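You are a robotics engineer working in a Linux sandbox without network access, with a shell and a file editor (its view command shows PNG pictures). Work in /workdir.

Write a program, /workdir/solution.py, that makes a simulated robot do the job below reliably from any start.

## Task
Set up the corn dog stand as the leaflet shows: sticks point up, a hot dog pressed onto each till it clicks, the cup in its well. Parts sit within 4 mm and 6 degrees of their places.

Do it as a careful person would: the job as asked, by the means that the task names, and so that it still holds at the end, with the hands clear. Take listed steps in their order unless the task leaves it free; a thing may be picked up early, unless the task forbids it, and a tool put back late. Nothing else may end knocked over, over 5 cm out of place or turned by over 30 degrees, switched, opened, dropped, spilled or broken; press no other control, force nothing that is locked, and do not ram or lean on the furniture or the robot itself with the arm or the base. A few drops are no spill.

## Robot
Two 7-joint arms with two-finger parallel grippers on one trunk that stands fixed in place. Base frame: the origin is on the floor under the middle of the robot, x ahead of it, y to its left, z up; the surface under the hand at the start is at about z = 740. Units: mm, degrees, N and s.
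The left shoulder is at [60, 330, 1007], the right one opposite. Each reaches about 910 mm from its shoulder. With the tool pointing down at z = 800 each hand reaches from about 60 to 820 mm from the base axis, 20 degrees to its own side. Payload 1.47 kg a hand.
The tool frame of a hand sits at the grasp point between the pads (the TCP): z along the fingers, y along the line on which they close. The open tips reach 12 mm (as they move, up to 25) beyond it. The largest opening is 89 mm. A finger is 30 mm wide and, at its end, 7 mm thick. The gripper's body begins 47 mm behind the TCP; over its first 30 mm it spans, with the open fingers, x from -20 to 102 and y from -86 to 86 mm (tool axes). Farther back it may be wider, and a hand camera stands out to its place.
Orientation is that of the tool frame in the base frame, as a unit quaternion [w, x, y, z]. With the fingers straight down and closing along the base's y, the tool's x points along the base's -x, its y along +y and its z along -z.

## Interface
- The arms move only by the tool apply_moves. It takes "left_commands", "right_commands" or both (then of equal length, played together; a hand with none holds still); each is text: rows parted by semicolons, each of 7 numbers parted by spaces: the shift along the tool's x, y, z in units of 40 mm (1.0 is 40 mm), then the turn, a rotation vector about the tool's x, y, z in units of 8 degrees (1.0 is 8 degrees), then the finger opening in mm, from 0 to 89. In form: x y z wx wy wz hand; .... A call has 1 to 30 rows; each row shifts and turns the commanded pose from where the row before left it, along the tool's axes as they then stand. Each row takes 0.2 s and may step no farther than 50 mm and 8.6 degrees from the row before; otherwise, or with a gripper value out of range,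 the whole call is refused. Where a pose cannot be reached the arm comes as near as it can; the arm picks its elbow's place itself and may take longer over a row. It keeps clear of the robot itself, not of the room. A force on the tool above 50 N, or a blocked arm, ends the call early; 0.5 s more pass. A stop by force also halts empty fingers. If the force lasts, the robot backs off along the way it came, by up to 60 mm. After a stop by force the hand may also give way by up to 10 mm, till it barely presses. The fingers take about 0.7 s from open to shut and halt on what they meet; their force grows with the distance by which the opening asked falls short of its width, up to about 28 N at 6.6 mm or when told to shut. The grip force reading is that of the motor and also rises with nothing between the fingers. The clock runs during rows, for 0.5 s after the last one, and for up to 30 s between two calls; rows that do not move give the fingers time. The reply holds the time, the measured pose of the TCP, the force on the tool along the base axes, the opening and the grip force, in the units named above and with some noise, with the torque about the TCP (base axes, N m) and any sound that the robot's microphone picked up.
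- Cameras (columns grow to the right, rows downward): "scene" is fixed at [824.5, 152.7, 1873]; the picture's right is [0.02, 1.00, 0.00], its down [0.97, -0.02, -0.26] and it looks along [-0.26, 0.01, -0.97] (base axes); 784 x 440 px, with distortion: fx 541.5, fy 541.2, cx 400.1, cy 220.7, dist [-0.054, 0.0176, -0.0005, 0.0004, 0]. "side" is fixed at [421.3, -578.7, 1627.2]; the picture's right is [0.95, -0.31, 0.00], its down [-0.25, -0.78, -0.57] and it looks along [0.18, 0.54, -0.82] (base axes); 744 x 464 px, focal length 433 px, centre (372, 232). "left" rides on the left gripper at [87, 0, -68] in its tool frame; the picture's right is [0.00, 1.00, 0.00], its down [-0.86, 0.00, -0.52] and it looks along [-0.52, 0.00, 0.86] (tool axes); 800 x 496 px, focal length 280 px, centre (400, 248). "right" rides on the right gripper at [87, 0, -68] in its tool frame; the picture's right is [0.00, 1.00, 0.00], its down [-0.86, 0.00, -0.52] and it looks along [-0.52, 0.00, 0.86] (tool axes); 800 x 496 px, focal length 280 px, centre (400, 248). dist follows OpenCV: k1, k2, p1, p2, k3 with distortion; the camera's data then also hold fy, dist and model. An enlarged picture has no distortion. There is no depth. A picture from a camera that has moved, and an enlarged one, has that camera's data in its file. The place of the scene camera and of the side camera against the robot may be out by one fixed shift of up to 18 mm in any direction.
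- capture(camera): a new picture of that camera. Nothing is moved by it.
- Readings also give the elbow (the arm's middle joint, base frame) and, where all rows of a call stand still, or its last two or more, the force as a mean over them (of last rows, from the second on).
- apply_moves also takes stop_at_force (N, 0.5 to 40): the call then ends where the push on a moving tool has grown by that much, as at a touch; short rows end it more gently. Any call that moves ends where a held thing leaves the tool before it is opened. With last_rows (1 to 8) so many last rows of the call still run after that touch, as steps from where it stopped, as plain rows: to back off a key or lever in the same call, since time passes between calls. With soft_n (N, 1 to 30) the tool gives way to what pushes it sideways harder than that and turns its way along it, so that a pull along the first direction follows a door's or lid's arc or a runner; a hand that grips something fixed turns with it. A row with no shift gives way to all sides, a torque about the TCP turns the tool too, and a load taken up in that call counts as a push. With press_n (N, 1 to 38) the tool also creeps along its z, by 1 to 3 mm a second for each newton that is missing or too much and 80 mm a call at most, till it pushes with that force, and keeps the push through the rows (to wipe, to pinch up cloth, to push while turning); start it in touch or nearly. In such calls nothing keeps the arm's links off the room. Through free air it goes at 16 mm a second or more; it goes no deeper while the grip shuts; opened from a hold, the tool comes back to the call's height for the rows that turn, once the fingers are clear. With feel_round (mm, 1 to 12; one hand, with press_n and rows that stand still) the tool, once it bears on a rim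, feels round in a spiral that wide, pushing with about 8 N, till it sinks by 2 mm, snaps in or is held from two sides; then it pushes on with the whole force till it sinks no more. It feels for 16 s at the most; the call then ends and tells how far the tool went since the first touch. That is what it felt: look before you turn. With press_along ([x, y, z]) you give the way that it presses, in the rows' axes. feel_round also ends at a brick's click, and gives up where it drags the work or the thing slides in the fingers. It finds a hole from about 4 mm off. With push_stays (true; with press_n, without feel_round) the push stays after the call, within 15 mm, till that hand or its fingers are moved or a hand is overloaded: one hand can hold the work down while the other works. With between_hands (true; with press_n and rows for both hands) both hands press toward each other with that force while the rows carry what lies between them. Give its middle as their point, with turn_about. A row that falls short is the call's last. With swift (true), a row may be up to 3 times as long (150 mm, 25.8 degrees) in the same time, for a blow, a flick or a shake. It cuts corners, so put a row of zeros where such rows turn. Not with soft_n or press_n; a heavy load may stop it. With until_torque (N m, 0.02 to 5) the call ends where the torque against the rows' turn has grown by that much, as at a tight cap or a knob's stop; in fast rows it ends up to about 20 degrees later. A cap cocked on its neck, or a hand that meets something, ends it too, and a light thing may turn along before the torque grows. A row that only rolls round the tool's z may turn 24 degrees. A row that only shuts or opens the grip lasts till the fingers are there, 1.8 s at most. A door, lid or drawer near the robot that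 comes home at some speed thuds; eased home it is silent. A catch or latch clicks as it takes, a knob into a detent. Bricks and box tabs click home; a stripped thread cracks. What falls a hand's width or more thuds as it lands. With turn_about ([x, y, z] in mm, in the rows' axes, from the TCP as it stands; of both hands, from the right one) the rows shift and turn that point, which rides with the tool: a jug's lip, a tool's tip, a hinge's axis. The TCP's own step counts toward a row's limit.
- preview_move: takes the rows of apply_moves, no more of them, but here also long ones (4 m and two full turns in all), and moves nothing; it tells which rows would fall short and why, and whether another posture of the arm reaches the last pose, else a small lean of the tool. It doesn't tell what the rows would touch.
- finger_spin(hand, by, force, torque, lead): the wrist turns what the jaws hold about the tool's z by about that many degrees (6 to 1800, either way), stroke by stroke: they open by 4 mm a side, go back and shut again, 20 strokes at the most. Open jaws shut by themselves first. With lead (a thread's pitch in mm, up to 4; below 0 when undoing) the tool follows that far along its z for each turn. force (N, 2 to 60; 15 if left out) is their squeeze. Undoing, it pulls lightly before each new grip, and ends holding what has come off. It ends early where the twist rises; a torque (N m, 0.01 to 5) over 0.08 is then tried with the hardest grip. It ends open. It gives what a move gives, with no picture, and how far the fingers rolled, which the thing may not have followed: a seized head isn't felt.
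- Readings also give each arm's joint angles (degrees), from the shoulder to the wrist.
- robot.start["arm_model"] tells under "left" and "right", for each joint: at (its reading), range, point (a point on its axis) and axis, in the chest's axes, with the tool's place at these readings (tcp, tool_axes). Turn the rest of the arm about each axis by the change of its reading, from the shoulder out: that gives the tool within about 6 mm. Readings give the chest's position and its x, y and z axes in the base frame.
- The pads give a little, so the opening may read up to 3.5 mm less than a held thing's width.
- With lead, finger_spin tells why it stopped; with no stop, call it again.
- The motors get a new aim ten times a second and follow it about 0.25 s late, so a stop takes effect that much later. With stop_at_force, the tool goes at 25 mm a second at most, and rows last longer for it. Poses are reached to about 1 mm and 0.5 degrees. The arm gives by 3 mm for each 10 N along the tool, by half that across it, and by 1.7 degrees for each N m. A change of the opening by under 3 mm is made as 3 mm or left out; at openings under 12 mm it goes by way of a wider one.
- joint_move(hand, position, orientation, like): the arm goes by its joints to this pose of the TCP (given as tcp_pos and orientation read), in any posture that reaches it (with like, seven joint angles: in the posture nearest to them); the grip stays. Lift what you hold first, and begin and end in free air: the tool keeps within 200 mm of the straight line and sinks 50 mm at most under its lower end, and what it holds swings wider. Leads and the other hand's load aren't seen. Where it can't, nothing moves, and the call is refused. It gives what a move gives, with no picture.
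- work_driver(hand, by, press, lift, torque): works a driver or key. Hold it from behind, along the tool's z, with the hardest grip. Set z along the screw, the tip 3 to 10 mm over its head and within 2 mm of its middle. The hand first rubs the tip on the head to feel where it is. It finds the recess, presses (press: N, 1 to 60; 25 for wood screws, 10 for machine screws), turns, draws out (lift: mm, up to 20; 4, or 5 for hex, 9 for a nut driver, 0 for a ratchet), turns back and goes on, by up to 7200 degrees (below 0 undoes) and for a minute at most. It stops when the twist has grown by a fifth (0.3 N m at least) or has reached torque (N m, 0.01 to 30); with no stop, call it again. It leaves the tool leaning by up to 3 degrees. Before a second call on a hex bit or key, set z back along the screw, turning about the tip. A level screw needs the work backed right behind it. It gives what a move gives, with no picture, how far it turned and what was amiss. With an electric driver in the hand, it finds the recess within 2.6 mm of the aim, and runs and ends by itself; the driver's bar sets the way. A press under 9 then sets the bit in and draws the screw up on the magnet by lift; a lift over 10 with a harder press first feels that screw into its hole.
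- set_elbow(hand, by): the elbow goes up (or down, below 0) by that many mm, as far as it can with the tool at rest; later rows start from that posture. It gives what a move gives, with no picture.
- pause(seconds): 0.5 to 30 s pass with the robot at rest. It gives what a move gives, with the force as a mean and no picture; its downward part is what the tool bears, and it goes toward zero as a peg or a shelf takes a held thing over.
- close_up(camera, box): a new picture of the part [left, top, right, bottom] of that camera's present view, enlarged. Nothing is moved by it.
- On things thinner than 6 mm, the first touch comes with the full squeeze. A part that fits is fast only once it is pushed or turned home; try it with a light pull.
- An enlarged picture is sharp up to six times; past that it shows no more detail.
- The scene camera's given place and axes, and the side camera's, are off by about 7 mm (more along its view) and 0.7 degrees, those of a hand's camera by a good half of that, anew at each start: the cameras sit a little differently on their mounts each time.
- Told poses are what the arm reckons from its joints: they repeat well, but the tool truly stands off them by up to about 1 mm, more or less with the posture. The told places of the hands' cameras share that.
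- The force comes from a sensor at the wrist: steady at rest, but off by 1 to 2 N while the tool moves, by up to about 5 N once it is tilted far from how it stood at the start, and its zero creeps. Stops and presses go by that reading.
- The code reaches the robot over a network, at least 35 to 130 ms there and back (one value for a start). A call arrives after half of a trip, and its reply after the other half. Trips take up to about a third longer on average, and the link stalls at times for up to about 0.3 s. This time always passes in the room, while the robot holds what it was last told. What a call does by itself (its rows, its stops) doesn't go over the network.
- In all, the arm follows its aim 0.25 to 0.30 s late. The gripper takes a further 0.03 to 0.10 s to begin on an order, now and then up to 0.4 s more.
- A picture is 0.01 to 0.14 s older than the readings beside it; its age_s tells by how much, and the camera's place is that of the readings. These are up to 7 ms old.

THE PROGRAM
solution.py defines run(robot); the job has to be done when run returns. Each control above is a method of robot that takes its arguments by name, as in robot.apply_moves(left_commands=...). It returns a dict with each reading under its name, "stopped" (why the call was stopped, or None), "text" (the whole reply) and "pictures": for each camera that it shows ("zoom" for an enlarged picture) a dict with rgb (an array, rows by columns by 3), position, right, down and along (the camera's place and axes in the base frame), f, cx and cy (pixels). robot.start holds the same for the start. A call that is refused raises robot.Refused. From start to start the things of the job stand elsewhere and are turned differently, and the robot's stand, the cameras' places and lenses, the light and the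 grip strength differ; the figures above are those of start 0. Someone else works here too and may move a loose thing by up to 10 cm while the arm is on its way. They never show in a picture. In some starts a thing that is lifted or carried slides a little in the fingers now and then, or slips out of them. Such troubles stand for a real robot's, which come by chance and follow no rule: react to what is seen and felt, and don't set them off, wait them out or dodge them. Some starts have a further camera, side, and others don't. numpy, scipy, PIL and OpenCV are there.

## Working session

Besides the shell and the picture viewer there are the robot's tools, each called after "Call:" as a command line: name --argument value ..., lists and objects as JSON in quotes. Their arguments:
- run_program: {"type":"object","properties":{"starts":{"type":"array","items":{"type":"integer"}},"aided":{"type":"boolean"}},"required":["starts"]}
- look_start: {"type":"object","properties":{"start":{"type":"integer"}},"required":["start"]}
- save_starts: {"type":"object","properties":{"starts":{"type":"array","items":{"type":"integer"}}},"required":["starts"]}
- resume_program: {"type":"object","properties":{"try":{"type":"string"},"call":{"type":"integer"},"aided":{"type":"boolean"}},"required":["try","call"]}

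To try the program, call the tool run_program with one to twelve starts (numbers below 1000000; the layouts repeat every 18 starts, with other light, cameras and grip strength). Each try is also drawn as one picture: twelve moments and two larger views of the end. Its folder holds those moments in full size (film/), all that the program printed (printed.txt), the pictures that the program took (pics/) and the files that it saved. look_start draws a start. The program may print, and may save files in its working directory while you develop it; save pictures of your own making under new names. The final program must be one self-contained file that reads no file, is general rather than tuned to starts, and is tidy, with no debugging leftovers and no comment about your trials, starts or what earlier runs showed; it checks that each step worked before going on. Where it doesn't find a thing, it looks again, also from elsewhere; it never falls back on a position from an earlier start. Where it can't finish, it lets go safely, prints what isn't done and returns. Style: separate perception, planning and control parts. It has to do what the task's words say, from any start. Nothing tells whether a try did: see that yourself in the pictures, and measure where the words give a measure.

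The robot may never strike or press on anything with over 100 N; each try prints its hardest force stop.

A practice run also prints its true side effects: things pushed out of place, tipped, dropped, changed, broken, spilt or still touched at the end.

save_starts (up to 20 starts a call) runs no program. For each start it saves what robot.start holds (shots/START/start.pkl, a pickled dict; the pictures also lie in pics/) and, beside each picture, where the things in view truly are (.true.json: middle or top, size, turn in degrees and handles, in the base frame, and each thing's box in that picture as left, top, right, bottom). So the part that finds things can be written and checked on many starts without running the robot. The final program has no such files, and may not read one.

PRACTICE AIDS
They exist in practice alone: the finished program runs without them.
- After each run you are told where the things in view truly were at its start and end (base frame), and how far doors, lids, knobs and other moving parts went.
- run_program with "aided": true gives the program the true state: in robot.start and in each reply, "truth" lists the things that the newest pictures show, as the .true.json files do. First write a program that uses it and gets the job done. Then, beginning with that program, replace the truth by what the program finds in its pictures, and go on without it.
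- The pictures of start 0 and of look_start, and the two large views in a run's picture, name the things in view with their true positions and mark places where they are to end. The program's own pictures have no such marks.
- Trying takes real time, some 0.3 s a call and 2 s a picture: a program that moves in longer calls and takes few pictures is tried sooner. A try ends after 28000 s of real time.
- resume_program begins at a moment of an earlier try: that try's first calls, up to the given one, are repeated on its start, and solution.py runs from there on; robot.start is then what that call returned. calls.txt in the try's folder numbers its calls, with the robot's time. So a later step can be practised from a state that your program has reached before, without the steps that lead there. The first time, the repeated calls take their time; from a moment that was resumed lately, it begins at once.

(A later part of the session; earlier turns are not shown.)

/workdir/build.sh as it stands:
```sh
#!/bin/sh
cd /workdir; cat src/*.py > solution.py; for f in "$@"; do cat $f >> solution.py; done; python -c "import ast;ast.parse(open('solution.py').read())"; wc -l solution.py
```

```bash
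cd /workdir && cat src/g_job2.py dev/log.py dev/lib.py
```

```text
class Job(Workplace):
    """Sets the parts in, one by one, and checks each step."""

    def do(self):
        self.persist(self.get_bearings)
        for _ in range(3):
            for kind, placed in ((STICK, self.scene.sticks), (HOT_DOG, self.scene.hot_dogs)):
                shoulder = self.arms.models[HAND_FOR[kind]].points[0]
                for number in sorted(range(len(HOLE_OFFSETS)),
                                     key=lambda number: -np.linalg.norm(self.scene.hole(number) - shoulder)):
                    if number not in placed:
                        self.persist(self.set_in, kind, number)
            if not self.scene.cup_is_in():
                self.persist(self.set_in, CUP, None)
            if self.persist(self.inspect_stand):
                return
        raise Unfinished("the stand doesn't pass its last check")

    def persist(self, step, *arguments):
        """Do the step; after a setback, look at the table again and do it anew."""
        for attempt in range(TRIES):
            try:
                if attempt:
                    self.recover()
                return step(*arguments)
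            except Setback as setback:
                print(f"Setback: {setback}.")
        raise Unfinished("a step failed again and again")

    def recover(self):
        for hand in list(self.loads):
            if not self.has_load(hand):
                self.examined.discard(self.loads.pop(hand).kind)
        self.survey()

    def has_load(self, hand):
        return abs(self.arms.width(hand) - 2 * self.loads[hand].kind.radius) < 1.2 + 0.12 * self.loads[hand].kind.radius * 2

    def held(self, hand):
        """The part in this hand, in the base frame."""
        if not self.has_load(hand):
            raise Setback(f"the {self.loads[hand].kind.name} isn't in the fingers")
        return self.loads[hand].moved(self.arms.pose(hand))

    def hold(self, hand, part):
        self.loads[hand] = part.moved(self.arms.pose(hand).inverse())

    def set_in(self, kind, number):
        """Bring a part of this kind to its place."""
        while not self.loads:
            self.examine(kind)
            hand, part, stroke, direct = self.choose(kind, self.scene.goal(kind, number))
            self.take(hand, part, stroke)
            if not direct:
                self.put_aside(hand)
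        hand, = self.loads
        stroke, view = self.bring_above(hand, number)
        if kind is HOT_DOG:
            self.press_on(hand, number, stroke, view)
        else:
            self.lower_in(hand, number, stroke, view)

    # ---- taking ---------------------------------------------------------------------

    def choose(self, kind, goal):
        """A hand, a part, the stroke that takes it, and whether that hand can also set it in."""
        scene, hands = self.scene, (HAND_FOR[kind], other_hand(HAND_FOR[kind]))
        parts = [scene.cup] if kind is CUP else [part for part in scene.loose if part.kind is kind]
        parts.sort(key=lambda part: (-round((part.middle[2] - scene.resting_height(kind, part.middle)) / 5),
                                     part.middle[0]))
        if not parts:
            self.examined.discard(kind)
            raise Setback(f"no loose {kind.name} is known")
        for target in (goal, None):
            for part in parts:
                plans = []
                for hand in hands:
                    if not plans or min(plans)[0] > 3.0:
                        self.park(other_hand(hand))
                        if plan := self.planner.transfer(hand, part, target):
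                            plans.append((plan[0] + 1.5 * hands.index(hand), hand, plan[1]))
                if plans:
                    _, hand, stroke = min(plans)
                    return hand, part, stroke, target is goal
        raise Unfinished(f"neither hand can take a {kind.name}")

    def take(self, hand, part, stroke):
        arms, kind = self.arms, part.kind
        self.park(other_hand(hand))
        arms.fingers(hand, 89.0 if kind is CUP else kind.opening)
        self.travel(hand, stroke.posture, stroke.poses[0])
        view = self.cameras.look(hand)
        found = measure_cup([view], part, 5.0) if kind is CUP else measure_lying([view], part, False)
        if not found or found.distance_to(part) > 5.0:
            self.examined.discard(kind)
            raise Setback(f"the {kind.name} isn't where it was")
        hover, grasp, lifted = (part.motion_to(found) @ pose for pose in stroke.poses)
        arms.move(hand, hover)
        if arms.move(hand, grasp, stop_at=4.0)["stopped"] and np.linalg.norm(arms.pose(hand).p - grasp.p) > 3.0:
            arms.move(hand, hover)
            self.examined.discard(kind)
            raise Setback(f"the fingers met something on their way to the {kind.name}")
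        arms.fingers(hand, 0.0)
        self.hold(hand, found)
        if not self.has_load(hand):
            self.let_go(hand, hover)
            self.examined.discard(kind)
            raise Setback(f"the fingers missed the {kind.name}")
        if kind is CUP:
            self.scene.cup = None
        else:
            self.scene.loose.remove(part)
        self.hold(hand, check_in_hand(self.cameras.look(hand), found, arms.pose(hand))[0])
        arms.move(hand, lifted)
        self.held(hand)

    def let_go(self, hand, away):
        kind = self.loads.pop(hand).kind
        self.arms.fingers(hand, kind.opening)
        self.arms.move(hand, away, loaded=True)

    def put_aside(self, hand):
        """Put the held part down where it can be taken anew."""
        load = self.loads[hand]
        stroke = self.planner.set_down(hand, load, None)
        if stroke is None:
            raise Unfinished(f"there is no place to put the {load.kind.name} down")
        self.travel(hand, stroke.posture, stroke.poses[0])
        self.arms.move(hand, stroke.poses[1].shifted(-2.0 * (load.kind is CUP) * UP), 8.0, stop_at=4.0)
        part = self.held(hand)
        self.let_go(hand, stroke.poses[2])
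        if part.kind is CUP:
            self.scene.cup = Part(CUP, level(part.foot) + self.scene.table_z * UP, UP)
        else:
            self.scene.loose.append(part)
        self.examined.discard(part.kind)

    # ---- carrying -------------------------------------------------------------------

    def bring_above(self, hand, number):
        """Carry the held part to above its place: the stroke that sets it in, and the view from there."""
        for _ in range(4):
            load = self.loads[hand]
            stroke = self.planner.set_down(hand, load, self.scene.goal(load.kind, number))
            if stroke is None:
                self.put_aside(hand)
                raise Setback(f"the {load.kind.name} can't be set in as it is held")
            self.travel(hand, stroke.posture, stroke.poses[0])
            view = self.cameras.look(hand)
            found, steady = check_in_hand(view, self.held(hand), self.arms.pose(hand))
            if steady:
                self.hold(hand, found)
                return stroke, view
            self.measure_load(hand, view)
        self.put_aside(hand)
        raise Setback(f"the {load.kind.name} doesn't sit still in the fingers")

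    def measure_load(self, hand, own_view):
        """Let the other hand look from the side at how the part sits in this one."""
        tool, part, helper = self.arms.pose(hand), self.held(hand), other_hand(hand)
        sides = [oblique(way * tool.R[:, 1], 70) for way in (1, -1)]
        side_view = self.look_at(helper, part.at(40.0), 280.0,
                                 lambda camera: min(looking(side)(camera) for side in sides))
        side_view = self.unobstructed_for_load(side_view, part)
        self.park(helper)
        found = measure_in_hand(own_view, side_view, part, tool)
        if found is None:
            self.put_aside(hand)
            raise Setback(f"the {part.kind.name} can't be made out in the fingers")
        print(f"The {part.kind.name} has moved by {found.distance_to(part):.0f} mm in the fingers.")
        self.hold(hand, found)

    def unobstructed_for_load(self, view, part):
        reach = np.linalg.norm(level(part.middle - view.pose.p))
        return view.without(*(part_solid(other, 1.0) for other in self.scene.parts()
                              if np.linalg.norm(level(other.middle - view.pose.p)) < reach - 10.0))

    # ---- setting in -----------------------------------------------------------------

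    def lower_in(self, hand, number, stroke, view):
        """Lower the stick into its hole, or the cup into its well, feeling for the opening."""
        arms, scene, load = self.arms, self.scene, self.loads[hand]
        self.measure_block(view)
        kind, goal = load.kind, scene.goal(load.kind, number)
        direction = facing(stroke.poses[1])
        seated, free = pose_for(load, goal, direction), (ENGAGEMENT[kind] + 4.0) * UP
        for ahead, aside in TAPS:
            trial = seated.shifted(ahead * direction + aside * np.cross(UP, direction))
            if arms.move(hand, trial.shifted(free), stop_at=4.0)["stopped"]:
                break
            touched = arms.move(hand, trial.shifted(-5.0 * UP), 5.0, stop_at=6.0)["stopped"]
            short = self.held(hand).foot[2] - goal.foot[2]
            if touched and short < 3.0:
                self.let_go(hand, trial.shifted(stroke.poses[2].p - stroke.poses[1].p))
                return self.confirm(hand, kind, number)
            arms.move(hand, trial.shifted(free), loaded=True)
            if not touched:
                break
        self.start_over(hand, seated.shifted(free + 16.0 * UP))

    def start_over(self, hand, above):
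        kind = self.loads[hand].kind
        self.arms.move(hand, above, loaded=True)
        self.measure_load(hand, self.cameras.look(hand))
        raise Setback(f"the {kind.name} doesn't go in")

    def confirm(self, hand, kind, number):
        """See that the part that was let go stands in its place."""
        scene = self.scene
        view, goal = self.cameras.look(hand), scene.goal(kind, number)
        clear = self.unobstructed(view, goal.middle)
        found = measure_cup([clear], goal, 5.0) if kind is CUP else measure_standing([clear], goal, scene.block)
        if kind is CUP:
            scene.cup = found or goal
        else:
            (scene.sticks if kind is STICK else scene.hot_dogs)[number] = found or goal
        return found

    def press_on(self, hand, number, stroke, view):
        """Slip the hot dog over its stick's point and press it down till it clicks."""
        arms, scene, load = self.arms, self.scene, self.loads[hand]
        clear = self.unobstructed(view, scene.sticks[number].middle, but=[scene.sticks[number]])
        stick = measure_standing([clear], scene.goal(STICK, number), scene.block)
        if stick is None:
            raise Setback("the stick isn't seen where it stood")
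        direction = facing(stroke.poses[1])
        seated = pose_for(load, scene.goal(HOT_DOG, number), direction)
        on_point = pose_for(load, Part(HOT_DOG, stick.head, UP), direction)
        above = on_point.shifted(20.0 * UP)
        arms.move(hand, on_point.shifted(8.0 * UP), stop_at=3.0)
        free_force = arms.lift_force(hand)
        if (arms.move(hand, on_point.shifted(-16.0 * UP), 4.0, stop_at=3.0)["stopped"]
                or arms.move(hand, seated.shifted(12.0 * UP), 6.0, stop_at=5.0)["stopped"]):
            self.start_over(hand, above)
        reply = arms.move(hand, seated.shifted(-6.0 * UP), 4.0, stop_at=4.0)
        if not reply["stopped"]:
            self.start_over(hand, above)
        for force in (20.0, 26.0, 32.0):
            if clicked(reply):
                break
            self.held(hand)
            reply = arms.move(hand, arms.aim[hand].shifted(-24.0 * UP), 2.0, stop_at=force, loaded=True)
        if not clicked(reply):
            raise Unfinished("a hot dog doesn't click")
        self.leave_upright(hand, number, direction, stroke.poses[2].p - stroke.poses[1].p, free_force)

    def leave_upright(self, hand, number, direction, way_out, free_force):
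        """Take the load off the mounted hot dog, centre it over its hole and open the fingers gently."""
        arms, scene = self.arms, self.scene
        height = arms.pose(hand).p[2]
        self.measure_block(self.cameras.look(hand))
        upright = pose_for(self.loads[hand], scene.goal(HOT_DOG, number), direction)
        for rise in np.arange(1.0, 8.0):
            arms.move(hand, upright.shifted((height + rise - upright.p[2]) * UP), loaded=True)
            if arms.lift_force(hand) < free_force + 0.6:
                break
        for opening in (18.0, 21.0, 24.0):
            arms.fingers(hand, opening)
        self.let_go(hand, arms.aim[hand].shifted(way_out))
        return self.confirm(hand, HOT_DOG, number)

    def straighten(self, number):
        """Take hold of a hot dog that leans, and leave it upright."""
        arms, scene = self.arms, self.scene
        part, goal = scene.hot_dogs[number], scene.goal(HOT_DOG, number)
        for hand in ("right", "left"):
            self.park(other_hand(hand))
            if stroke := self.planner.regrip(hand, part, goal):
                break
        else:
            raise Unfinished("a hot dog that leans is out of reach")
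        away, seated = stroke.poses
        arms.fingers(hand, HOT_DOG.opening)
        self.travel(hand, stroke.posture, away)
        self.measure_block(self.cameras.look(hand))
        del scene.hot_dogs[number]
        part = self.confirm(hand, HOT_DOG, number)
        if part is None:
            raise Setback("the hot dog isn't seen where it stood")
        free_force = arms.lift_force(hand)
        if arms.move(hand, goal.motion_to(part) @ seated, 8.0, stop_at=3.0)["stopped"]:
            arms.move(hand, away)
            raise Setback("the fingers met something on their way to the hot dog")
        arms.fingers(hand, 0.0)
        self.hold(hand, scene.hot_dogs.pop(number))
        self.leave_upright(hand, number, facing(seated), away.p - seated.p, free_force)

    # ---- the last check -------------------------------------------------------------

    def inspect_stand(self):
        """Look at the stand from two sides and set right what leans; True if all was in its place."""
        scene, hand = self.scene, "right"
        self.park(other_hand(hand))
        along, across = scene.block.R[:, 0], scene.block.R[:, 1]
        views = []
        for skew in (0.7, -0.7):
            ways = [oblique(way * (across + skew * along), 55) for way in (1, -1)]
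            views.append(self.look_at(hand, scene.block.p + 90.0 * UP, 300.0,
                                      lambda camera: min(looking(way)(camera) for way in ways)))
        for view in views:
            self.measure_block(view)
        fine = True
        for number, known in list(scene.hot_dogs.items()):
            goal = scene.goal(HOT_DOG, number)
            clear = [self.unobstructed(view, goal.middle, but=[known, scene.sticks[number]]) for view in views]
            found = measure_standing(clear, goal, scene.block)
            if found is None:
                raise Setback("a hot dog isn't seen where it stood")
            scene.hot_dogs[number] = found
        cup = measure_cup([self.unobstructed(view, scene.cup.head, but=[scene.cup]) for view in views],
                          scene.goal(CUP), 5.0)
        if cup is None:
            raise Setback("the cup isn't seen in its well")
        for number, found in list(scene.hot_dogs.items()):
            if np.linalg.norm(level(found.middle - scene.hole(number))) > 2.8:
                self.straighten(number)
                fine = False
        return fine

    def withdraw(self):
        for hand in list(self.loads):
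            self.put_aside(hand) if self.has_load(hand) else self.loads.pop(hand)
        self.park(*HANDS)

    def undone(self):
        count, scene = len(HOLE_OFFSETS), self.scene
        return (f"{count - len(scene.sticks)} sticks and {count - len(scene.hot_dogs)} hot dogs are not set in; "
                f"the cup is {'in' if scene.block and scene.cup_is_in() else 'not in'} its well")


TAPS = [(0.0, 0.0), (1.6, 0.0), (-1.6, 0.0), (0.0, 1.4), (0.0, -1.4), (3.4, 0.0), (-3.4, 0.0)]


def facing(tool):
    """The level way in which the fingers of a tool face that holds an upright part."""
    return unit(np.cross(UP, tool.R[:, 1])) * np.sign(np.cross(UP, tool.R[:, 1]) @ (tool.R[:, 2] - tool.R[:, 0]))


def clicked(reply):
    heard = str(reply.get("heard", ""))
    return "snap" in heard or "click" in heard


def run(robot):
    job = Job(robot)
    try:
        job.do()
        print("The stand is set up.")
    except (Unfinished, robot.Refused) as reason:
        print(f"Not finished: {reason}. {job.undone()}.")
    try:
        job.withdraw()
    except (Setback, Unfinished, robot.Refused) as reason:
        print(f"The hands couldn't be drawn clear: {reason}.")


# ---- development logging ----
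import pickle as _pk, time as _tm, sys as _sys, traceback as _tb
np.set_printoptions(precision=1,suppress=True,linewidth=200)
class _Rob:
    def __init__(s,r): s.r=r; s.start=r.start; s.Refused=r.Refused; s.n=0; s.truth=r.start.get('truth'); s.calls=0
    def who(s):
        f=_sys._getframe(2); names=[]
        while f and len(names)<2:
            n=f.f_code.co_name
            if n not in ('_rows','move','look','swing','travel','look_at','note','<genexpr>','w','persist'): names.append(n)
            f=f.f_back
        return names
    def show(s,rep,h,tag):
        s.calls+=1
        print('  %3d %6.1f %-22s'%(s.calls,rep['time'],tag),h[0],np.array(rep[h+'_tcp_pos']),'F',rep.get(h+'_mean force',rep[h+'_force']),'w',rep[h+'_width'],rep[h+'_grasp_force'],(rep['stopped'] or '')[:130].replace('the force on the tool changed by as much as','F'),rep.get('heard',''))
        return rep
    def apply_moves(s,**k): return s.show(s.r.apply_moves(**k),'left' if 'left_commands' in k else 'right','<'.join(s.who()))
    def joint_move(s,**k):
        try: return s.show(s.r.joint_move(**k),k['hand'],'J '+'<'.join(s.who()))
        except s.r.Refused as e: print('  REFUSED',e); raise
    def capture(s,camera):
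        rep=s.r.capture(camera=camera); s.calls+=1; s.n+=1; name='%03d_%s'%(s.n,s.who()[0]); pic=dict(rep['pictures'][camera]); rgb=pic.pop('rgb'); j=s.job
        s.truth=rep.get('truth'); print('  %3d %6.1f PIC'%(s.calls,rep['time']),name,camera)
        def plain(x):
            if isinstance(x,Pose): return ('Pose',x.p,x.R)
            if isinstance(x,Part): return ('Part',x.kind.name,x.foot,x.axis,x.girth)
            if isinstance(x,dict): return {(k.length if isinstance(k,Tray) else k):plain(v) for k,v in x.items()}
            if isinstance(x,list): return [plain(v) for v in x]
            return x
        _pk.dump(dict(pic=pic,camera=camera,last={k:v for k,v in {**j.arms.readings,**rep}.items() if k!='pictures'},truth=s.truth,scene=plain(vars(j.scene)),loads=plain(j.loads),mounts=plain(j.cameras.mounts),fixed=plain(j.cameras.fixed),calibrated=set(j.cameras.calibrated)),open(name+'.pkl','wb')); cv2.imwrite(name+'.png',rgb[...,::-1])
        return rep
_rob=None
def _true(p):
    if not _rob or not _rob.truth: return ''
    c=[t for t in _rob.truth if p.kind.name in t['name']]
    if not c: return 'no truth'
    t=min(c,key=lambda t:np.linalg.norm(t['centre']-p.middle)); return 'err %s tilt %s'%(p.middle-t['centre'],t['tilt'])
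def _fmt(x):
    if isinstance(x,Part): return '%s mid %s ax %s g%.2f %s'%(x.kind.name,x.middle,np.round(x.axis*57.3),x.girth,_true(x))
    if isinstance(x,Pose): return '%s %.1f'%(x.p,np.degrees(bearing(x.R[:,0])))
    if isinstance(x,Fit): return 'fit'
    if isinstance(x,tuple): return ' | '.join(map(_fmt,x))
    if isinstance(x,float): return '%.2f'%x
    return str(x)
_last={}
_fit=PartFitter.fit
def _pf(self,*a,**k):
    r=_fit(self,*a,**k); f=r[1]; n=len(f.seen)//len(self.views); S=f.seen.reshape(-1,n); M=f.matched.reshape(-1,n)
    _last['fit']=' '.join('%d/%d'%(M[:,w].sum(),S[:,w].sum()) for w in (SIDES,FOOT,HEAD))+' v%s'%(f.values*[1,1,1,57,57,100]); return r
PartFitter.fit=_pf
def _wrap(name):
    f=globals()[name]
    def w(*a,**k):
        _last['fit']=''; t=_tm.time(); r=f(*a,**k); print('        .',name,_fmt(r),_last['fit'],'(%.1fs)'%(_tm.time()-t) if _tm.time()-t>1.5 else ''); return r
    globals()[name]=w
for _n in 'find_block find_tray find_leaflet calibrate_mount calibrate_fixed_camera measure_block measure_tray check_in_hand measure_in_hand measure_lying measure_standing measure_cup with_foot_first'.split(): _wrap(_n)
_init=Job.__init__
def _ji(self,robot): robot.job=self; _init(self,robot)
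Job.__init__=_ji
_choose=Job.choose
def _ch(self,kind,goal):
    t=_tm.time(); r=_choose(self,kind,goal); print('== CHOOSE',kind.name,r[0],r[1].middle,'direct',r[3],'cost %.1f'%r[2].cost,'lean %.0f'%np.degrees(np.arcsin(-r[2].load.axis[2])),'foot',r[2].load.foot,'(%.1fs)'%(_tm.time()-t)); return r
Job.choose=_ch
_run=run
def run(robot):
    global _rob
    _rob=_Rob(robot)
    try: _run(_rob)
    except Exception: print('CRASH'); print(_tb.format_exc())
import pickle,glob,json,sys,time,os
os.chdir('/workdir')
for f in sorted(glob.glob('src/[a-d]*.py'))+['dev/truth.py','dev/all.py']: exec(compile(open(f).read(),f,'exec'))
np.set_printoptions(precision=1,suppress=True,linewidth=190)
def load(f):
    d=pickle.load(open(f[:-4]+'.pkl','rb')); d['pic']['rgb']=cv2.imread(f[:-4]+'.png')[...,::-1].copy(); return d
def tool(d,h):
    l=d['last']; q=l[h+'_orientation']; return Pose(np.array(l[h+'_tcp_pos'],float),Rotation.from_quat([*q[1:],q[0]]).as_matrix())
def hand_of(d):
    for h in HANDS:
        if np.linalg.norm(tool(d,h).p-d['pic']['position'])<130: return h
def lay_of(run): return int(run.split('start')[1].split('/')[0])%18
def tscene(lay): return scene_from_truth(ALL[lay],LEAF[lay])
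def shot(s): return pickle.load(open(f'shots/{s}/start.pkl','rb'))
_st=shot(0); CHEST=Pose(np.array(_st['chest position']),np.array(_st['chest axes']).T)
def models(): return {h:ArmModel(_st['arm_model'][h],CHEST) for h in HANDS}
MOUNT=Pose(np.array([87.,0,-68]),Rotation.from_matrix(np.array([[0,1,0],[-.856,0,-.517],[-.517,0,.856]]).T).as_matrix())
def hview(d,corr=None,hide=True):
    h=hand_of(d); v=View(d['pic'],tool(d,h)@MOUNT if h else told_pose(d['pic'])); v.tool=tool(d,h) if h else None
    if h and hide:
        c,r=hand_balls(d['last'][h+'_width']); v=v.without(*ball_solids(v.tool.to_base(c),r+(1.5 if corr else 5)))
    return v
def draw(view,outs,name,scale=2,fit=None,crop=None):
    im=view.rgb*(0.55+0.45*view.open[...,None]); im=cv2.resize(im.astype(np.uint8),None,fx=scale,fy=scale,interpolation=cv2.INTER_CUBIC)
    for o in outs:
        p,n,s=in_picture(view,o)
        for i,(a,b) in enumerate(zip(p,s)):
            if abs(a).max()<5000: cv2.circle(im,tuple(int(round(((x+.5)*scale-.5)*16)) for x in a),20,(0,255,0) if b and (fit is None or fit[i]) else (255,0,255) if b else (0,0,255),-1,cv2.LINE_AA,4)
    if crop: im=im[crop[1]*scale:crop[3]*scale,crop[0]*scale:crop[2]*scale]
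    cv2.imwrite(name,im[...,::-1])
_cal={}
def calib(run,h):
    if (run,h) not in _cal:
        ds=[load(f) for f in sorted(glob.glob(f'runs/{run}/*calib.png'))]; ds=[d for d in ds if hand_of(d)==h]
        if len(ds)<3: _cal[run,h]=None; return None
        B=tscene(lay_of(run)).block; vs=[hview(d) for d in ds]
        for v in vs: v.pose=v.tool@MOUNT
        def out(x,v):
            m=v.pose@nudge(x[4:]).inverse()@v.pose.inverse()
            return block_outline(m@slid(B,x),v.pose.p,range(6) if h=='left' else [])
        f=fit_outline(vs,out,[10,10,.02,.05,4,4,4,.01,.01,.01],(14,8,4,2,2))
        _cal[run,h]=(MOUNT@nudge(f.values[4:]),slid(B,f.values))
    return _cal[run,h]
def cview(f):
    d=load(f); h=hand_of(d); c=calib(f.split('/')[1],h)
    if c is None: return None,d
    v=View(d['pic'],tool(d,h)@c[0]); v.tool=tool(d,h); v.hand=h
    cc,r=hand_balls(d['last'][h+'_width']); v=v.without(*ball_solids(v.tool.to_base(cc),r+0.5))
    return v,d
def carries(run):
    fs=sorted(glob.glob(f'runs/{run}/[0-9]*.png'))
    for i,f in enumerate(fs):
        if f.endswith('gripped.png') and fs[i+1].endswith('above.png'):
            yield fs[i-1],f,fs[i+1],[g for g in fs[i+2:i+4] if g.endswith('z.png')]
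def toolview(f,mount=None,width=None):
    d=load(f); h=hand_of(d); v=View(d['pic'],calib(f.split('/')[1],h)[0])
    c,r=hand_balls(d['last'][h+'_width']); return v.without(*ball_solids(c,r+0.5))
```

```bash
cd /workdir && ./build.sh dev/log.py && python -c "
import solution
print('ok')"
```

```text
2145 solution.py
ok
```

Call:
run_program --starts '[1]' --aided true

```text
start 1: the program ran to its end; ended at 8 s after 3 calls; force stops 0; side effects: none; picture: runs/011_start1/film.png
truly, at the start (base frame, mm): skewer block middle [721.0, 38.0, 758.0], turned -73.0 degrees; pointed stick middle [593.0, 342.0, 761.0], turned 178.0 degrees; pointed stick middle [636.0, 340.0, 761.0], turned 178.0 degrees; pointed stick middle [679.0, 339.0, 761.0], turned 178.0 degrees; pointed stick middle [722.0, 337.0, 761.0], turned 178.0 degrees; pointed stick middle [765.0, 336.0, 761.0], turned 178.0 degrees; pointed stick middle [808.0, 334.0, 761.0], turned 178.0 degrees; dipping cup middle [511.0, -111.0, 805.0], turned -170.0 degrees; hot dog middle [573.0, -246.0, 760.0], turned -176.0 degrees; hot dog middle [616.0, -245.0, 760.0], turned -176.0 degrees; hot dog middle [659.0, -244.0, 760.0], turned -176.0 degrees; hot dog middle [702.0, -243.0, 760.0], turned -176.0 degrees; hot dog middle [745.0, -242.0, 760.0], turned -176.0 degrees; hot dog middle [788.0, -241.0, 760.0], turned -176.0 degrees; ribbed board middle [681.0, -243.0, 750.0], turned -89.0 degrees
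truly, at the end (base frame, mm): skewer block middle [721.0, 38.0, 758.0], turned -73.0 degrees; pointed stick middle [593.0, 342.0, 761.0], turned 178.0 degrees; pointed stick middle [636.0, 340.0, 761.0], turned 178.0 degrees; pointed stick middle [679.0, 339.0, 761.0], turned 178.0 degrees; pointed stick middle [722.0, 337.0, 761.0], turned 178.0 degrees; pointed stick middle [765.0, 336.0, 761.0], turned 178.0 degrees; pointed stick middle [808.0, 334.0, 761.0], turned 178.0 degrees; dipping cup middle [511.0, -111.0, 805.0], turned -170.0 degrees; hot dog middle [573.0, -246.0, 760.0], turned -176.0 degrees; hot dog middle [616.0, -245.0, 760.0], turned -176.0 degrees; hot dog middle [659.0, -244.0, 760.0], turned -176.0 degrees; hot dog middle [702.0, -243.0, 760.0], turned -176.0 degrees; hot dog middle [745.0, -242.0, 760.0], turned -176.0 degrees; hot dog middle [788.0, -241.0, 760.0], turned -176.0 degrees; muffin middle [525.0, -830.0, 756.0], turned -40.0 degrees
    1    1.5 J park<overviews       l [ 340.6  620.6 1072. ] F [0.0, -0.1, 0.3] w 88.8 0.0  
    2    7.7 J park<overviews       r [ 340.9 -620.5 1072.1] F [-0.4, 0.4, 0.1] w 88.8 0.0  
CRASH
Traceback (most recent call last):
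  File "solution.py", line 2144, in run
    try: _run(_rob)
         ~~~~^^^^^^
  File "solution.py", line 2067, in run
    job.do()
    ~~~~~~^^
  File "solution.py", line 1725, in do
    self.persist(self.get_bearings)
    ~~~~~~~~~~~~^^^^^^^^^^^^^^^^^^^
  File "solution.py", line 1745, in persist
    return step(*arguments)
  File "solution.py", line 1580, in get_bearings
    self.survey()
    ~~~~~~~~~~~^^
  File "solution.py", line 1548, in survey
    for view in self.overviews():
                ~~~~~~~~~~~~~~^^
  File "solution.py", line 1537, in overviews
    yield from map(self.cameras.look, self.cameras.fixed)
  File "solution.py", line 1441, in look
    picture = self.arms.note(self.robot.capture(camera=camera))["pictures"][camera]
                             ~~~~~~~~~~~~~~~~~~^^^^^^^^^^^^^^^
  File "solution.py", line 2099, in capture
    s.truth=rep.get('truth'); print('  %3d %6.1f PIC'%(s.calls,rep['time']),name,camera)
                                                               ~~~^^^^^^^^
KeyError: 'time'
```

```bash
cd /workdir && sed -i "s/%(s.calls,rep\['time'\]),name,camera)/%(s.calls,rep.get('time',0)),name,camera)/" dev/log.py && ./build.sh dev/log.py
```

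```text
2145 solution.py
```

Call:
run_program --starts '[1]' --aided true

```text
start 1: the program ran to its end; ended at 322 s after 208 calls; force stops 0; side effects: none; picture: runs/012_start1/film.png
truly, at the start (base frame, mm): skewer block middle [721.0, 38.0, 758.0], turned -73.0 degrees; pointed stick middle [593.0, 342.0, 761.0], turned 178.0 degrees; pointed stick middle [636.0, 340.0, 761.0], turned 178.0 degrees; pointed stick middle [679.0, 339.0, 761.0], turned 178.0 degrees; pointed stick middle [722.0, 337.0, 761.0], turned 178.0 degrees; pointed stick middle [765.0, 336.0, 761.0], turned 178.0 degrees; pointed stick middle [808.0, 334.0, 761.0], turned 178.0 degrees; dipping cup middle [511.0, -111.0, 805.0], turned -170.0 degrees; hot dog middle [573.0, -246.0, 760.0], turned -176.0 degrees; hot dog middle [616.0, -245.0, 760.0], turned -176.0 degrees; hot dog middle [659.0, -244.0, 760.0], turned -176.0 degrees; hot dog middle [702.0, -243.0, 760.0], turned -176.0 degrees; hot dog middle [745.0, -242.0, 760.0], turned -176.0 degrees; hot dog middle [788.0, -241.0, 760.0], turned -176.0 degrees; ribbed board middle [681.0, -243.0, 750.0], turned -89.0 degrees
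truly, at the end (base frame, mm): skewer block middle [721.0, 38.0, 758.0], turned -73.0 degrees; pointed stick middle [593.0, 343.0, 761.0], turned 178.0 degrees; pointed stick middle [636.0, 342.0, 761.0], turned 179.0 degrees; pointed stick middle [679.0, 339.0, 761.0], turned 178.0 degrees; pointed stick middle [722.0, 337.0, 761.0], turned 178.0 degrees; pointed stick middle [765.0, 336.0, 761.0], turned 178.0 degrees; pointed stick middle [808.0, 334.0, 761.0], turned 178.0 degrees; dipping cup middle [511.0, -111.0, 805.0], turned -170.0 degrees; hot dog middle [573.0, -246.0, 760.0], turned -176.0 degrees; hot dog middle [616.0, -245.0, 760.0], turned -176.0 degrees; hot dog middle [659.0, -244.0, 760.0], turned -176.0 degrees; hot dog middle [702.0, -243.0, 760.0], turned -176.0 degrees; hot dog middle [745.0, -242.0, 760.0], turned -176.0 degrees; hot dog middle [788.0, -241.0, 760.0], turned -176.0 degrees; muffin middle [525.0, -830.0, 756.0], turned -40.0 degrees
sure_load right
  192  295.2 J park<measure_load    r [ 341.2 -621.  1072.5] F [-0.8, 0.5, 0.6] w 88.8 0.0  
        . measure_in_hand stick mid [ 766.9 -112.9  870.3] ax [-0.  0. 57.] g0.99 err [-0.1 -0.9  0.3] tilt 1 88/96 6/22 11/11 v[ 0.2 -0.3 -0.4 -0.3 -0.3 -0.3] 
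The stick has moved by 1 mm in the fingers.
  193  296.9 J bring_above<set_in   l [ 753.3 -103.3  891.1] F [0.1, -0.1, -0.4] w 5.5 27.1  
  194    0.0 PIC 058_bring_above left
        . check_in_hand stick mid [ 767.1 -112.2  873.1] ax [-0.  0. 57.] g0.98 err [ 0.1 -0.2  2.1] tilt 0 | False 45/46 5/11 0/0 v[ 0.1 -0.3  1.2 -0.1 -0.  -0.3] 
  195  299.8 J measure_load<bring_above r [ 691.8 -251.8  968.3] F [-1.3, 2.3, -1.4] w 88.8 0.1  
  196    0.0 PIC 059_measure_load right
  197  301.7 J park<measure_load    r [ 340.4 -622.3 1072.3] F [-0.8, 0.1, 0.9] w 88.8 0.0  
        . measure_in_hand stick mid [ 767.5 -112.4  865.9] ax [ 0. -0. 57.] g0.98 err [ 0.5 -0.4 -5.1] tilt 0 83/101 10/22 11/22 v[ 0.6 -0.3 -6.  -0.1  0.3 -1. ] 
The stick has moved by 6 mm in the fingers.
  198  303.3 J bring_above<set_in   l [ 752.1 -104.7  895.7] F [0.3, -0.5, -0.7] w 5.5 27.0  
  199    0.0 PIC 060_bring_above left
        . check_in_hand stick mid [ 766.5 -113.9  874.9] ax [ 0.  0. 57.] g0.98 err [-0.5 -0.9 -1.1] tilt 0 | False 42/49 3/11 0/0 v[ 0.2 -0.9  3.7 -0.  -0.1  0.4] 
  200  305.6 J measure_load<bring_above r [ 690.9 -251.9  967.4] F [-0.2, 2.1, -0.9] w 88.8 0.0  
  201    0.0 PIC 061_measure_load right
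  202  308.3 J park<measure_load    r [ 341.9 -620.6 1071.8] F [-0.4, 0.1, -0.1] w 88.8 0.0  
        . measure_in_hand stick mid [ 765.7 -113.4  878.1] ax [-0.  0. 57.] g0.98 err [-1.3 -1.4  2.1] tilt 0 92/98 15/22 10/11 v[-0.9 -1.   7.   0.  -0.4  0.7] 
The stick has moved by 7 mm in the fingers.
  203  310.9 J put_aside<bring_above l [720.6  42.3 952.2] F [0.9, 0.4, -0.7] w 5.5 26.9  
  204  313.1 J put_aside<bring_above l [637.  323.  837.6] F [0.0, -1.0, 0.1] w 5.5 26.9  
  205  316.1 put_aside<bring_above  l [636.2 323.3 778.7] F [-0.4, -1.3, 3.6] w 5.5 27.2  
  206  318.2 fingers<let_go         l [635.3 324.3 776.8] F [0.34, -0.87, 0.95] w 20.0 0.0  
  207  319.8 let_go<put_aside       l [634.7 324.7 836.9] F [0.2, -0.8, 0.0] w 20.0 0.1  
Setback: the stick doesn't sit still in the fingers.
Not finished: a step failed again and again. 6 sticks and 6 hot dogs are not set in; the cup is not in its well.
  208  322.1 J park<withdraw        l [ 340.6  620.7 1071.7] F [0.2, -0.2, -0.2] w 20.0 0.1
```

```bash
cd /workdir; head -150 runs/012_start1/printed.txt | cut -c1-220
```

```text
    1    1.4 J park<overviews       l [ 340.9  620.5 1071.9] F [0.1, 0.0, 0.1] w 88.8 0.0  
    2    7.6 J park<overviews       r [ 341.2 -620.2 1072.2] F [-0.2, 0.3, -0.3] w 88.8 0.0  
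    3    0.0 PIC 001_overviews scene
        . find_leaflet [888. -12. 740.] 6.0  
        . find_block [715.2  37.1 776. ] -73.8  
        . find_tray [ 672. -252.  740.] 0.0  
        . find_tray [710. 336. 740.] 177.0  
    4   10.5 J calibrate<get_bearings r [ 600.  -443.1 1000.8] F [0.5, -0.9, 0.4] w 88.8 0.0  
    5   12.0 J calibrate<get_bearings r [621.7  29.2 922.5] F [0.3, -0.1, -1.3] w 88.8 0.1  
    6    0.0 PIC 002_calibrate right
    7   16.1 J calibrate<get_bearings r [694.9 -40.3 931.1] F [-0.1, 1.6, -0.8] w 88.8 0.0  
    8    0.0 PIC 003_calibrate right
    9   18.7 J calibrate<get_bearings r [648.9  13.9 935.4] F [-0.2, 0.4, -0.7] w 88.8 0.0  
   10    0.0 PIC 004_calibrate right
   11   22.4 J calibrate<get_bearings r [666.5  12.4 891.3] F [0.0, -0.5, -0.2] w 88.8 0.0  
   12   25.9 J calibrate<get_bearings r [663.1  56.8 941. ] F [0.4, -0.3, -0.1] w 88.8 0.1  
   13    0.0 PIC 005_calibrate right
        . find_block [730.6  34.3 776. ] -73.1  
        . calibrate_mount [ 4.8 -0.4  9.4] 0.7 | [721.2  37.7 777.7] -73.5 | 0.83  
        . calibrate_mount [ 5. -2. 11.] 0.7 | [721.8  37.9 776. ] -73.5 | 0.82  
   14   27.9 J rods_near<examine_rods r [ 666.2 -191.   894.3] F [0.6, -1.2, 0.0] w 88.8 0.1  
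   15    0.0 PIC 006_rods_near right
   16   30.0 J rods_near<examine_rods r [ 643.9 -309.6  893.5] F [-0.4, 0.9, -0.6] w 88.8 0.0  
   17    0.0 PIC 007_rods_near right
        . find_tray [ 678. -240.  740.] 3.0  
        . measure_tray [ 681.9 -242.   740. ] 1.0 | 0.82  
        . measure_lying hot dog mid [ 659.9 -240.   761. ] ax [-1. 57. -0.] g1.01 err [0.9 4.  1. ] tilt 90 122/148 18/22 16/22 v[ 0.7  2.   0.   0.9 -0.   0.7] 
        . with_foot_first hot dog mid [ 659.9 -240.   761. ] ax [-1. 57. -0.] g1.01 err [0.9 4.  1. ] tilt 90  
        . measure_lying hot dog mid [ 659.9 -240.   761.4] ax [-1. 57. -0.] g1.00 err [0.9 4.  1.4] tilt 90 126/148 20/22 14/22 v[ 0.4 -0.1 -0.1  0.1 -0.1 -0.3] 
        . measure_lying hot dog mid [ 617.2 -240.7  761.1] ax [-1. 57. -0.] g1.00 err [1.2 4.3 1.1] tilt 90 112/148 17/22 16/22 v[ 0.8  2.8  1.3  0.8 -0.   0.2] 
        . with_foot_first hot dog mid [ 617.2 -240.7  761.1] ax [  1. -57.   0.] g1.00 err [1.2 4.3 1.1] tilt 90  
        . measure_lying hot dog mid [ 617.3 -242.7  761.4] ax [  1. -57.   0.] g1.00 err [1.3 2.3 1.4] tilt 90 115/148 12/22 19/22 v[ 0.3 -0.   2.   0.   0.1 -0.3] 
        . measure_lying hot dog mid [ 702.7 -239.2  760.9] ax [-1. 57.  0.] g1.00 err [0.7 3.8 0.9] tilt 90 131/148 17/22 11/22 v[ 0.6 -0.7  0.8 -1.   0.   0.4] 
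        . with_foot_first hot dog mid [ 702.7 -239.2  760.9] ax [-1. 57.  0.] g1.00 err [0.7 3.8 0.9] tilt 90  
        . measure_lying hot dog mid [ 702.6 -239.2  761.3] ax [-1. 57.  0.] g1.00 err [0.6 3.8 1.3] tilt 90 132/148 17/22 11/22 v[ 0.4 -0.1 -0.   0.  -0.  -0. ] 
        . measure_lying hot dog mid [ 745.8 -238.5  761. ] ax [-1. 57.  0.] g0.98 err [0.8 3.5 1. ] tilt 90 117/148 17/22 14/22 v[ 0.7 -1.   5.5 -1.1  0.  -1.8] 
        . with_foot_first hot dog mid [ 745.8 -238.5  761. ] ax [-1. 57.  0.] g0.98 err [0.8 3.5 1. ] tilt 90  
        . measure_lying hot dog mid [ 745.5 -238.5  761.7] ax [-1. 57.  0.] g0.97 err [0.5 3.5 1.7] tilt 90 113/148 21/22 17/22 v[ 0.7 -0.2 -0.1 -0.  -0.  -1.3] 
        . measure_lying None 83/148 15/22 18/22 v[ 0.4 -0.1  1.2  0.6 -0.   2. ] 
        . measure_lying hot dog mid [ 787.5 -238.4  763.5] ax [-1. 57. -0.] g0.94 err [-0.5  2.6  3.5] tilt 90 142/148 18/22 17/22 v[ 4.3 -0.8 -0.4  0.6  0.  -5.6] 
        . with_foot_first hot dog mid [ 787.5 -238.4  763.5] ax [-1. 57. -0.] g0.94 err [-0.5  2.6  3.5] tilt 90  
        . measure_lying hot dog mid [ 787.5 -238.4  763.6] ax [-1. 57. -0.] g0.94 err [-0.5  2.6  3.6] tilt 90 142/148 18/22 17/22 v[ 0.  -0.  -0.   0.  -0.  -0.5] 
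        . measure_lying hot dog mid [ 574.2 -241.3  761. ] ax [-1. 57. -0.] g1.00 err [1.2 4.7 1. ] tilt 90 105/148 18/22 16/22 v[ 0.7  3.4  2.6  1.  -0.1 -0.2] 
        . with_foot_first hot dog mid [ 574.2 -241.3  761. ] ax [  1. -57.   0.] g1.00 err [1.2 4.7 1. ] tilt 90  
        . measure_lying hot dog mid [ 574.4 -243.4  761.4] ax [  1. -57.   0.] g1.00 err [1.4 2.6 1.4] tilt 90 117/148 12/22 22/22 v[ 0.4 -0.2  2.1  0.2  0.1 -0.1] 
   18   33.5 J examine_cup<examine  r [ 542.8 -154.9  986. ] F [0.3, -0.1, -0.6] w 88.8 0.0  
   19   34.9 J examine_cup<examine  r [451.7 -71.3 977.4] F [-0.1, -0.7, -0.8] w 88.8 0.1  
   20    0.0 PIC 008_examine_cup right
        . measure_cup None 44/74 7/11 42/60 v[-0.5  1.5  0.2  0.  -0.   0. ] 
   21   37.6 J park<overviews       r [ 340.1 -620.8 1072.2] F [0.1, 0.4, 0.0] w 88.8 0.0  
   22    0.0 PIC 009_overviews scene
   23   40.0 J examine_cup<examine  r [451.5 -70.6 977.7] F [0.6, -0.6, -0.1] w 88.8 0.0  
   24    0.0 PIC 010_examine_cup right
        . measure_cup cup mid [ 511.4 -110.8  805.2] ax [-0. -0. 57.] g1.00 err [0.4 0.2 0.2] tilt 0 43/74 8/11 49/60 v[-0.2  1.4  0.2  0.  -0.   0. ] 
   25   43.1 J park<get_bearings    r [ 341.6 -620.3 1072. ] F [-0.3, -0.4, 0.3] w 88.8 0.0  
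   26   45.0 J calibrate<get_bearings l [ 602.3  425.3 1018.8] F [0.1, -0.6, -0.5] w 88.8 0.0  
   27   46.8 J calibrate<get_bearings l [644.4 -17.6 923.2] F [0.7, -0.6, -0.4] w 88.8 0.1  
   28    0.0 PIC 011_calibrate left
   29   49.4 J calibrate<get_bearings l [658.4  38.2 864.6] F [-0.1, 0.0, -0.1] w 88.8 0.0  
   30   51.8 J calibrate<get_bearings l [690.5  93.9 939.2] F [0.1, 0.5, 0.0] w 88.8 0.0  
   31    0.0 PIC 012_calibrate left
   32   54.7 J calibrate<get_bearings l [692.5  37.5 949. ] F [-0.1, 0.1, 0.1] w 88.8 0.0  
   33    0.0 PIC 013_calibrate left
   34   57.8 J calibrate<get_bearings l [701.  157.9 902.5] F [-0.1, 0.6, -0.3] w 88.8 0.0  
   35    0.0 PIC 014_calibrate left
        . find_block [723.9  39.4 776. ] 106.5  
        . calibrate_mount [-2.4  0.7 -2.7] -0.5 | [721.2  37.7 775.9] 107.1 | 0.70  
        . calibrate_mount [-2.3  0.8 -2.9] -0.6 | [721.1  37.7 776. ] 107.1 | 0.70  
   36   60.2 J rods_near<examine_rods l [663.3 377.6 879.6] F [0.1, 0.4, -0.2] w 88.8 0.0  
   37    0.0 PIC 015_rods_near left
   38   62.5 J rods_near<examine_rods l [681.7 288.4 882.7] F [0.2, -0.3, -0.1] w 88.8 0.1  
   39    0.0 PIC 016_rods_near left
        . find_tray [702. 338. 740.] 0.0  
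        . measure_tray [701.  337.7 740. ] -1.4 | 0.49  
Setback: the tray for each stick isn't where it was.
   40   68.3 J park<overviews       l [ 340.9  620.5 1071.9] F [-0.1, -0.2, 0.1] w 88.8 0.0  
   41    0.0 PIC 017_overviews scene
        . find_leaflet [888. -12. 740.] 6.0  
        . find_block [715.2  37.1 776. ] -73.8  
        . find_tray [ 672. -252.  740.] 0.0  
        . find_tray [708. 336. 740.] 177.0  
   42    0.0 PIC 018_overviews scene
        . find_leaflet [888. -12. 740.] 6.0  
        . find_block [715.2  37.1 776. ] -73.8  
        . find_tray [ 672. -252.  740.] 0.0  
        . find_tray [708. 336. 740.] 177.0  
   43   73.4 J rods_near<examine_rods l [662.  264.9 865.7] F [0.7, -0.4, 0.2] w 88.8 0.0  
   44    0.0 PIC 019_rods_near left
   45   75.8 J rods_near<examine_rods l [700.8 392.2 882.7] F [-0.1, 0.5, -0.3] w 88.8 0.1  
   46    0.0 PIC 020_rods_near left
        . find_tray [702. 340. 740.] 177.0  
        . measure_tray [700.9 337.3 739.9] 178.2 | 0.59  
        . measure_lying stick mid [808.6 335.8 760.8] ax [ 2. 57.  0.] g0.97 err [ 0.6  1.8 -0.2] tilt 90 136/148 9/22 11/22 v[-0.2 -1.3 -1.6  0.1  0.  -3.5] 
        . with_foot_first stick mid [808.6 335.8 760.8] ax [ -2. -57.  -0.] g0.97 err [ 0.6  1.8 -0.2] tilt 90  
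        . measure_lying stick mid [808.5 334.3 760.9] ax [ -2. -57.   0.] g0.94 err [ 0.5  0.3 -0.1] tilt 90 146/148 17/22 22/22 v[ 0.1  0.1  1.5 -0.   0.  -2.1] 
        . measure_lying stick mid [765.  336.6 761. ] ax [ 2. 57.  0.] g1.00 err [0.  0.6 0. ] tilt 90 133/148 5/22 21/22 v[ 0.   0.6 -2.8  0.2  0.1 -0.1] 
        . with_foot_first stick mid [765.  336.6 761. ] ax [ -2. -57.  -0.] g1.00 err [0.  0.6 0. ] tilt 90  
        . measure_lying stick mid [765.  335.6 761. ] ax [ -2. -57.  -0.] g1.00 err [ 0.  -0.4  0. ] tilt 90 142/148 17/22 22/22 v[-0.  -0.   0.9 -0.1  0.1 -0.2] 
        . measure_lying stick mid [678.9 339.8 760.6] ax [ 2. 57.  0.] g0.99 err [-0.1  0.8 -0.4] tilt 90 139/148 8/22 12/22 v[-0.4  1.1  0.5  0.1  0.1 -1.4] 
        . with_foot_first stick mid [678.9 339.8 760.6] ax [ -2. -57.  -0.] g0.99 err [-0.1  0.8 -0.4] tilt 90  
        . measure_lying stick mid [678.9 338.3 760.8] ax [ -2. -57.   0.] g0.98 err [-0.1 -0.7 -0.2] tilt 90 147/148 11/22 22/22 v[ 0.2 -0.   1.6  0.   0.1 -0.4] 
        . measure_lying stick mid [722.  338.4 760.8] ax [ 2. 57.  0.] g1.00 err [ 0.   1.4 -0.2] tilt 90 138/148 5/22 19/22 v[-0.2  0.9 -1.   0.1  0.   0.3] 
        . with_foot_first stick mid [722.  338.4 760.8] ax [ -2. -57.  -0.] g1.00 err [ 0.   1.4 -0.2] tilt 90  
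        . measure_lying stick mid [722.  337.  760.9] ax [ -2. -57.  -0.] g1.01 err [-0.   0.  -0.1] tilt 90 147/148 16/22 22/22 v[ 0.1  0.   1.3 -0.1  0.   0.4] 
        . measure_lying stick mid [635.9 343.2 760.9] ax [ 2. 57.  0.] g0.99 err [-0.1  3.2 -0.1] tilt 90 139/148 9/22 5/22 v[-0.1  1.5 -0.1  0.   0.  -0.5] 
        . with_foot_first stick mid [635.9 343.2 760.9] ax [ -2. -57.  -0.] g0.99 err [-0.1  3.2 -0.1] tilt 90  
        . measure_lying stick mid [635.8 339.5 760.9] ax [ -2. -57.  -0.] g0.99 err [-0.2 -0.5 -0.1] tilt 90 147/148 18/22 22/22 v[ 0.  -0.   3.7  0.  -0.  -0.3] 
        . measure_lying stick mid [593.5 359.6 761.2] ax [ 2. 57. -0.] g1.00 err [ 0.5 17.6  0.2] tilt 90 115/136 2/11 0/22 v[ 0.2  0.5  0.5 -1.8 -0.1 -0.3] 
        . with_foot_first stick mid [593.5 359.6 761.2] ax [ -2. -57.   0.] g1.00 err [ 0.5 17.6  0.2] tilt 90  
        . measure_lying stick mid [593.4 357.6 761.3] ax [ -2. -57.   0.] g0.99 err [ 0.4 15.6  0.3] tilt 90 112/136 3/22 1/11 v[ 0.1 -0.   2.   0.1  0.  -0.3] 
   47   79.6 J park<get_bearings    l [ 342.4  619.9 1072.3] F [-0.2, 0.1, 0.2] w 88.8 0.0  
   48    0.0 PIC 021_get_bearings scene
        . find_block [715.2  37.1 776. ] -73.8  
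        . calibrate_fixed_camera [ 347.4  381.  1847.4] -139.8  
   49    0.0 PIC 022_get_bearings side
        . find_block [715.3  26.  776. ] -72.6  
        . calibrate_fixed_camera [ 272.7 -590.8 1997.9] -32.0  
   50    0.0 PIC 023_overviews scene
        . find_leaflet [884.  -6. 740.] 6.0  
        . find_block [718.3  37.6 776. ] -73.0  
        . find_tray [ 676. -252.  740.] 0.0  
        . find_tray [704. 338. 740.] 177.0  
== CHOOSE stick left [593.4 357.6 761.3] direct True cost 0.1 lean 40 foot [72.8  0.  81.1] (0.3s)
   51   84.2 fingers<take           l [ 340.9  620.1 1072.2] F [-0.02, -0.15, 0.04] w 19.6 0.0  
   52   86.1 J take<set_in          l [592.  324.7 836.5] F [0.4, -0.6, 0.2] w 19.6 0.0  
   53    0.0 PIC 024_take left
        . measure_lying None 65/74 1/11 3/11 v[ 0.  -0.5  1.2 -0.1  0.   0.6] 
Setback: the stick isn't where it was.
   54   88.2 J park<overviews       l [ 340.9  620.8 1072.7] F [0.2, 0.0, 0.2] w 19.6 0.0  
   55    0.0 PIC 025_overviews scene
        . find_leaflet [884.  -6. 740.] 6.0  
        . find_block [718.3  37.6 776. ] -73.0  
        . find_tray [ 676. -252.  740.] 0.0  
        . find_tray [704. 338. 740.] 177.0  
   56   90.7 fingers<rods_near      l [ 341.   620.8 1072.4] F [0.01, 0.03, -0.11] w 88.4 0.1  
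   57   92.8 J rods_near<examine_rods l [683.3 264.  872.5] F [-0.2, -0.4, 0.0] w 88.4 0.1  
   58    0.0 PIC 026_rods_near left
   59   94.8 J rods_near<examine_rods l [691.4 391.1 881.8] F [-0.1, 0.3, -0.2] w 88.4 0.1  
   60    0.0 PIC 027_rods_near left
        . find_tray [704. 340. 740.] 177.0  
        . measure_tray [700.8 338.4 740. ] 178.3 | 0.48  
Setback: the tray for each stick isn't where it was.
   61   98.0 J park<overviews       l [ 342.1  620.3 1072.2] F [-0.1, -0.1, 0.0] w 88.4 0.1  
   62    0.0 PIC 028_overviews scene
        . find_leaflet [884.  -6. 740.] 6.0  
        . find_block [718.3  37.6 776. ] -73.0  
        . find_tray [ 676. -248.  740.] 0.0  
        . find_tray [704. 338. 740.] 177.0  
   63  102.0 J rods_near<examine_rods l [682.7 265.1 872.6] F [0.1, -0.4, 0.3] w 88.4 0.1  
   64    0.0 PIC 029_rods_near left
```

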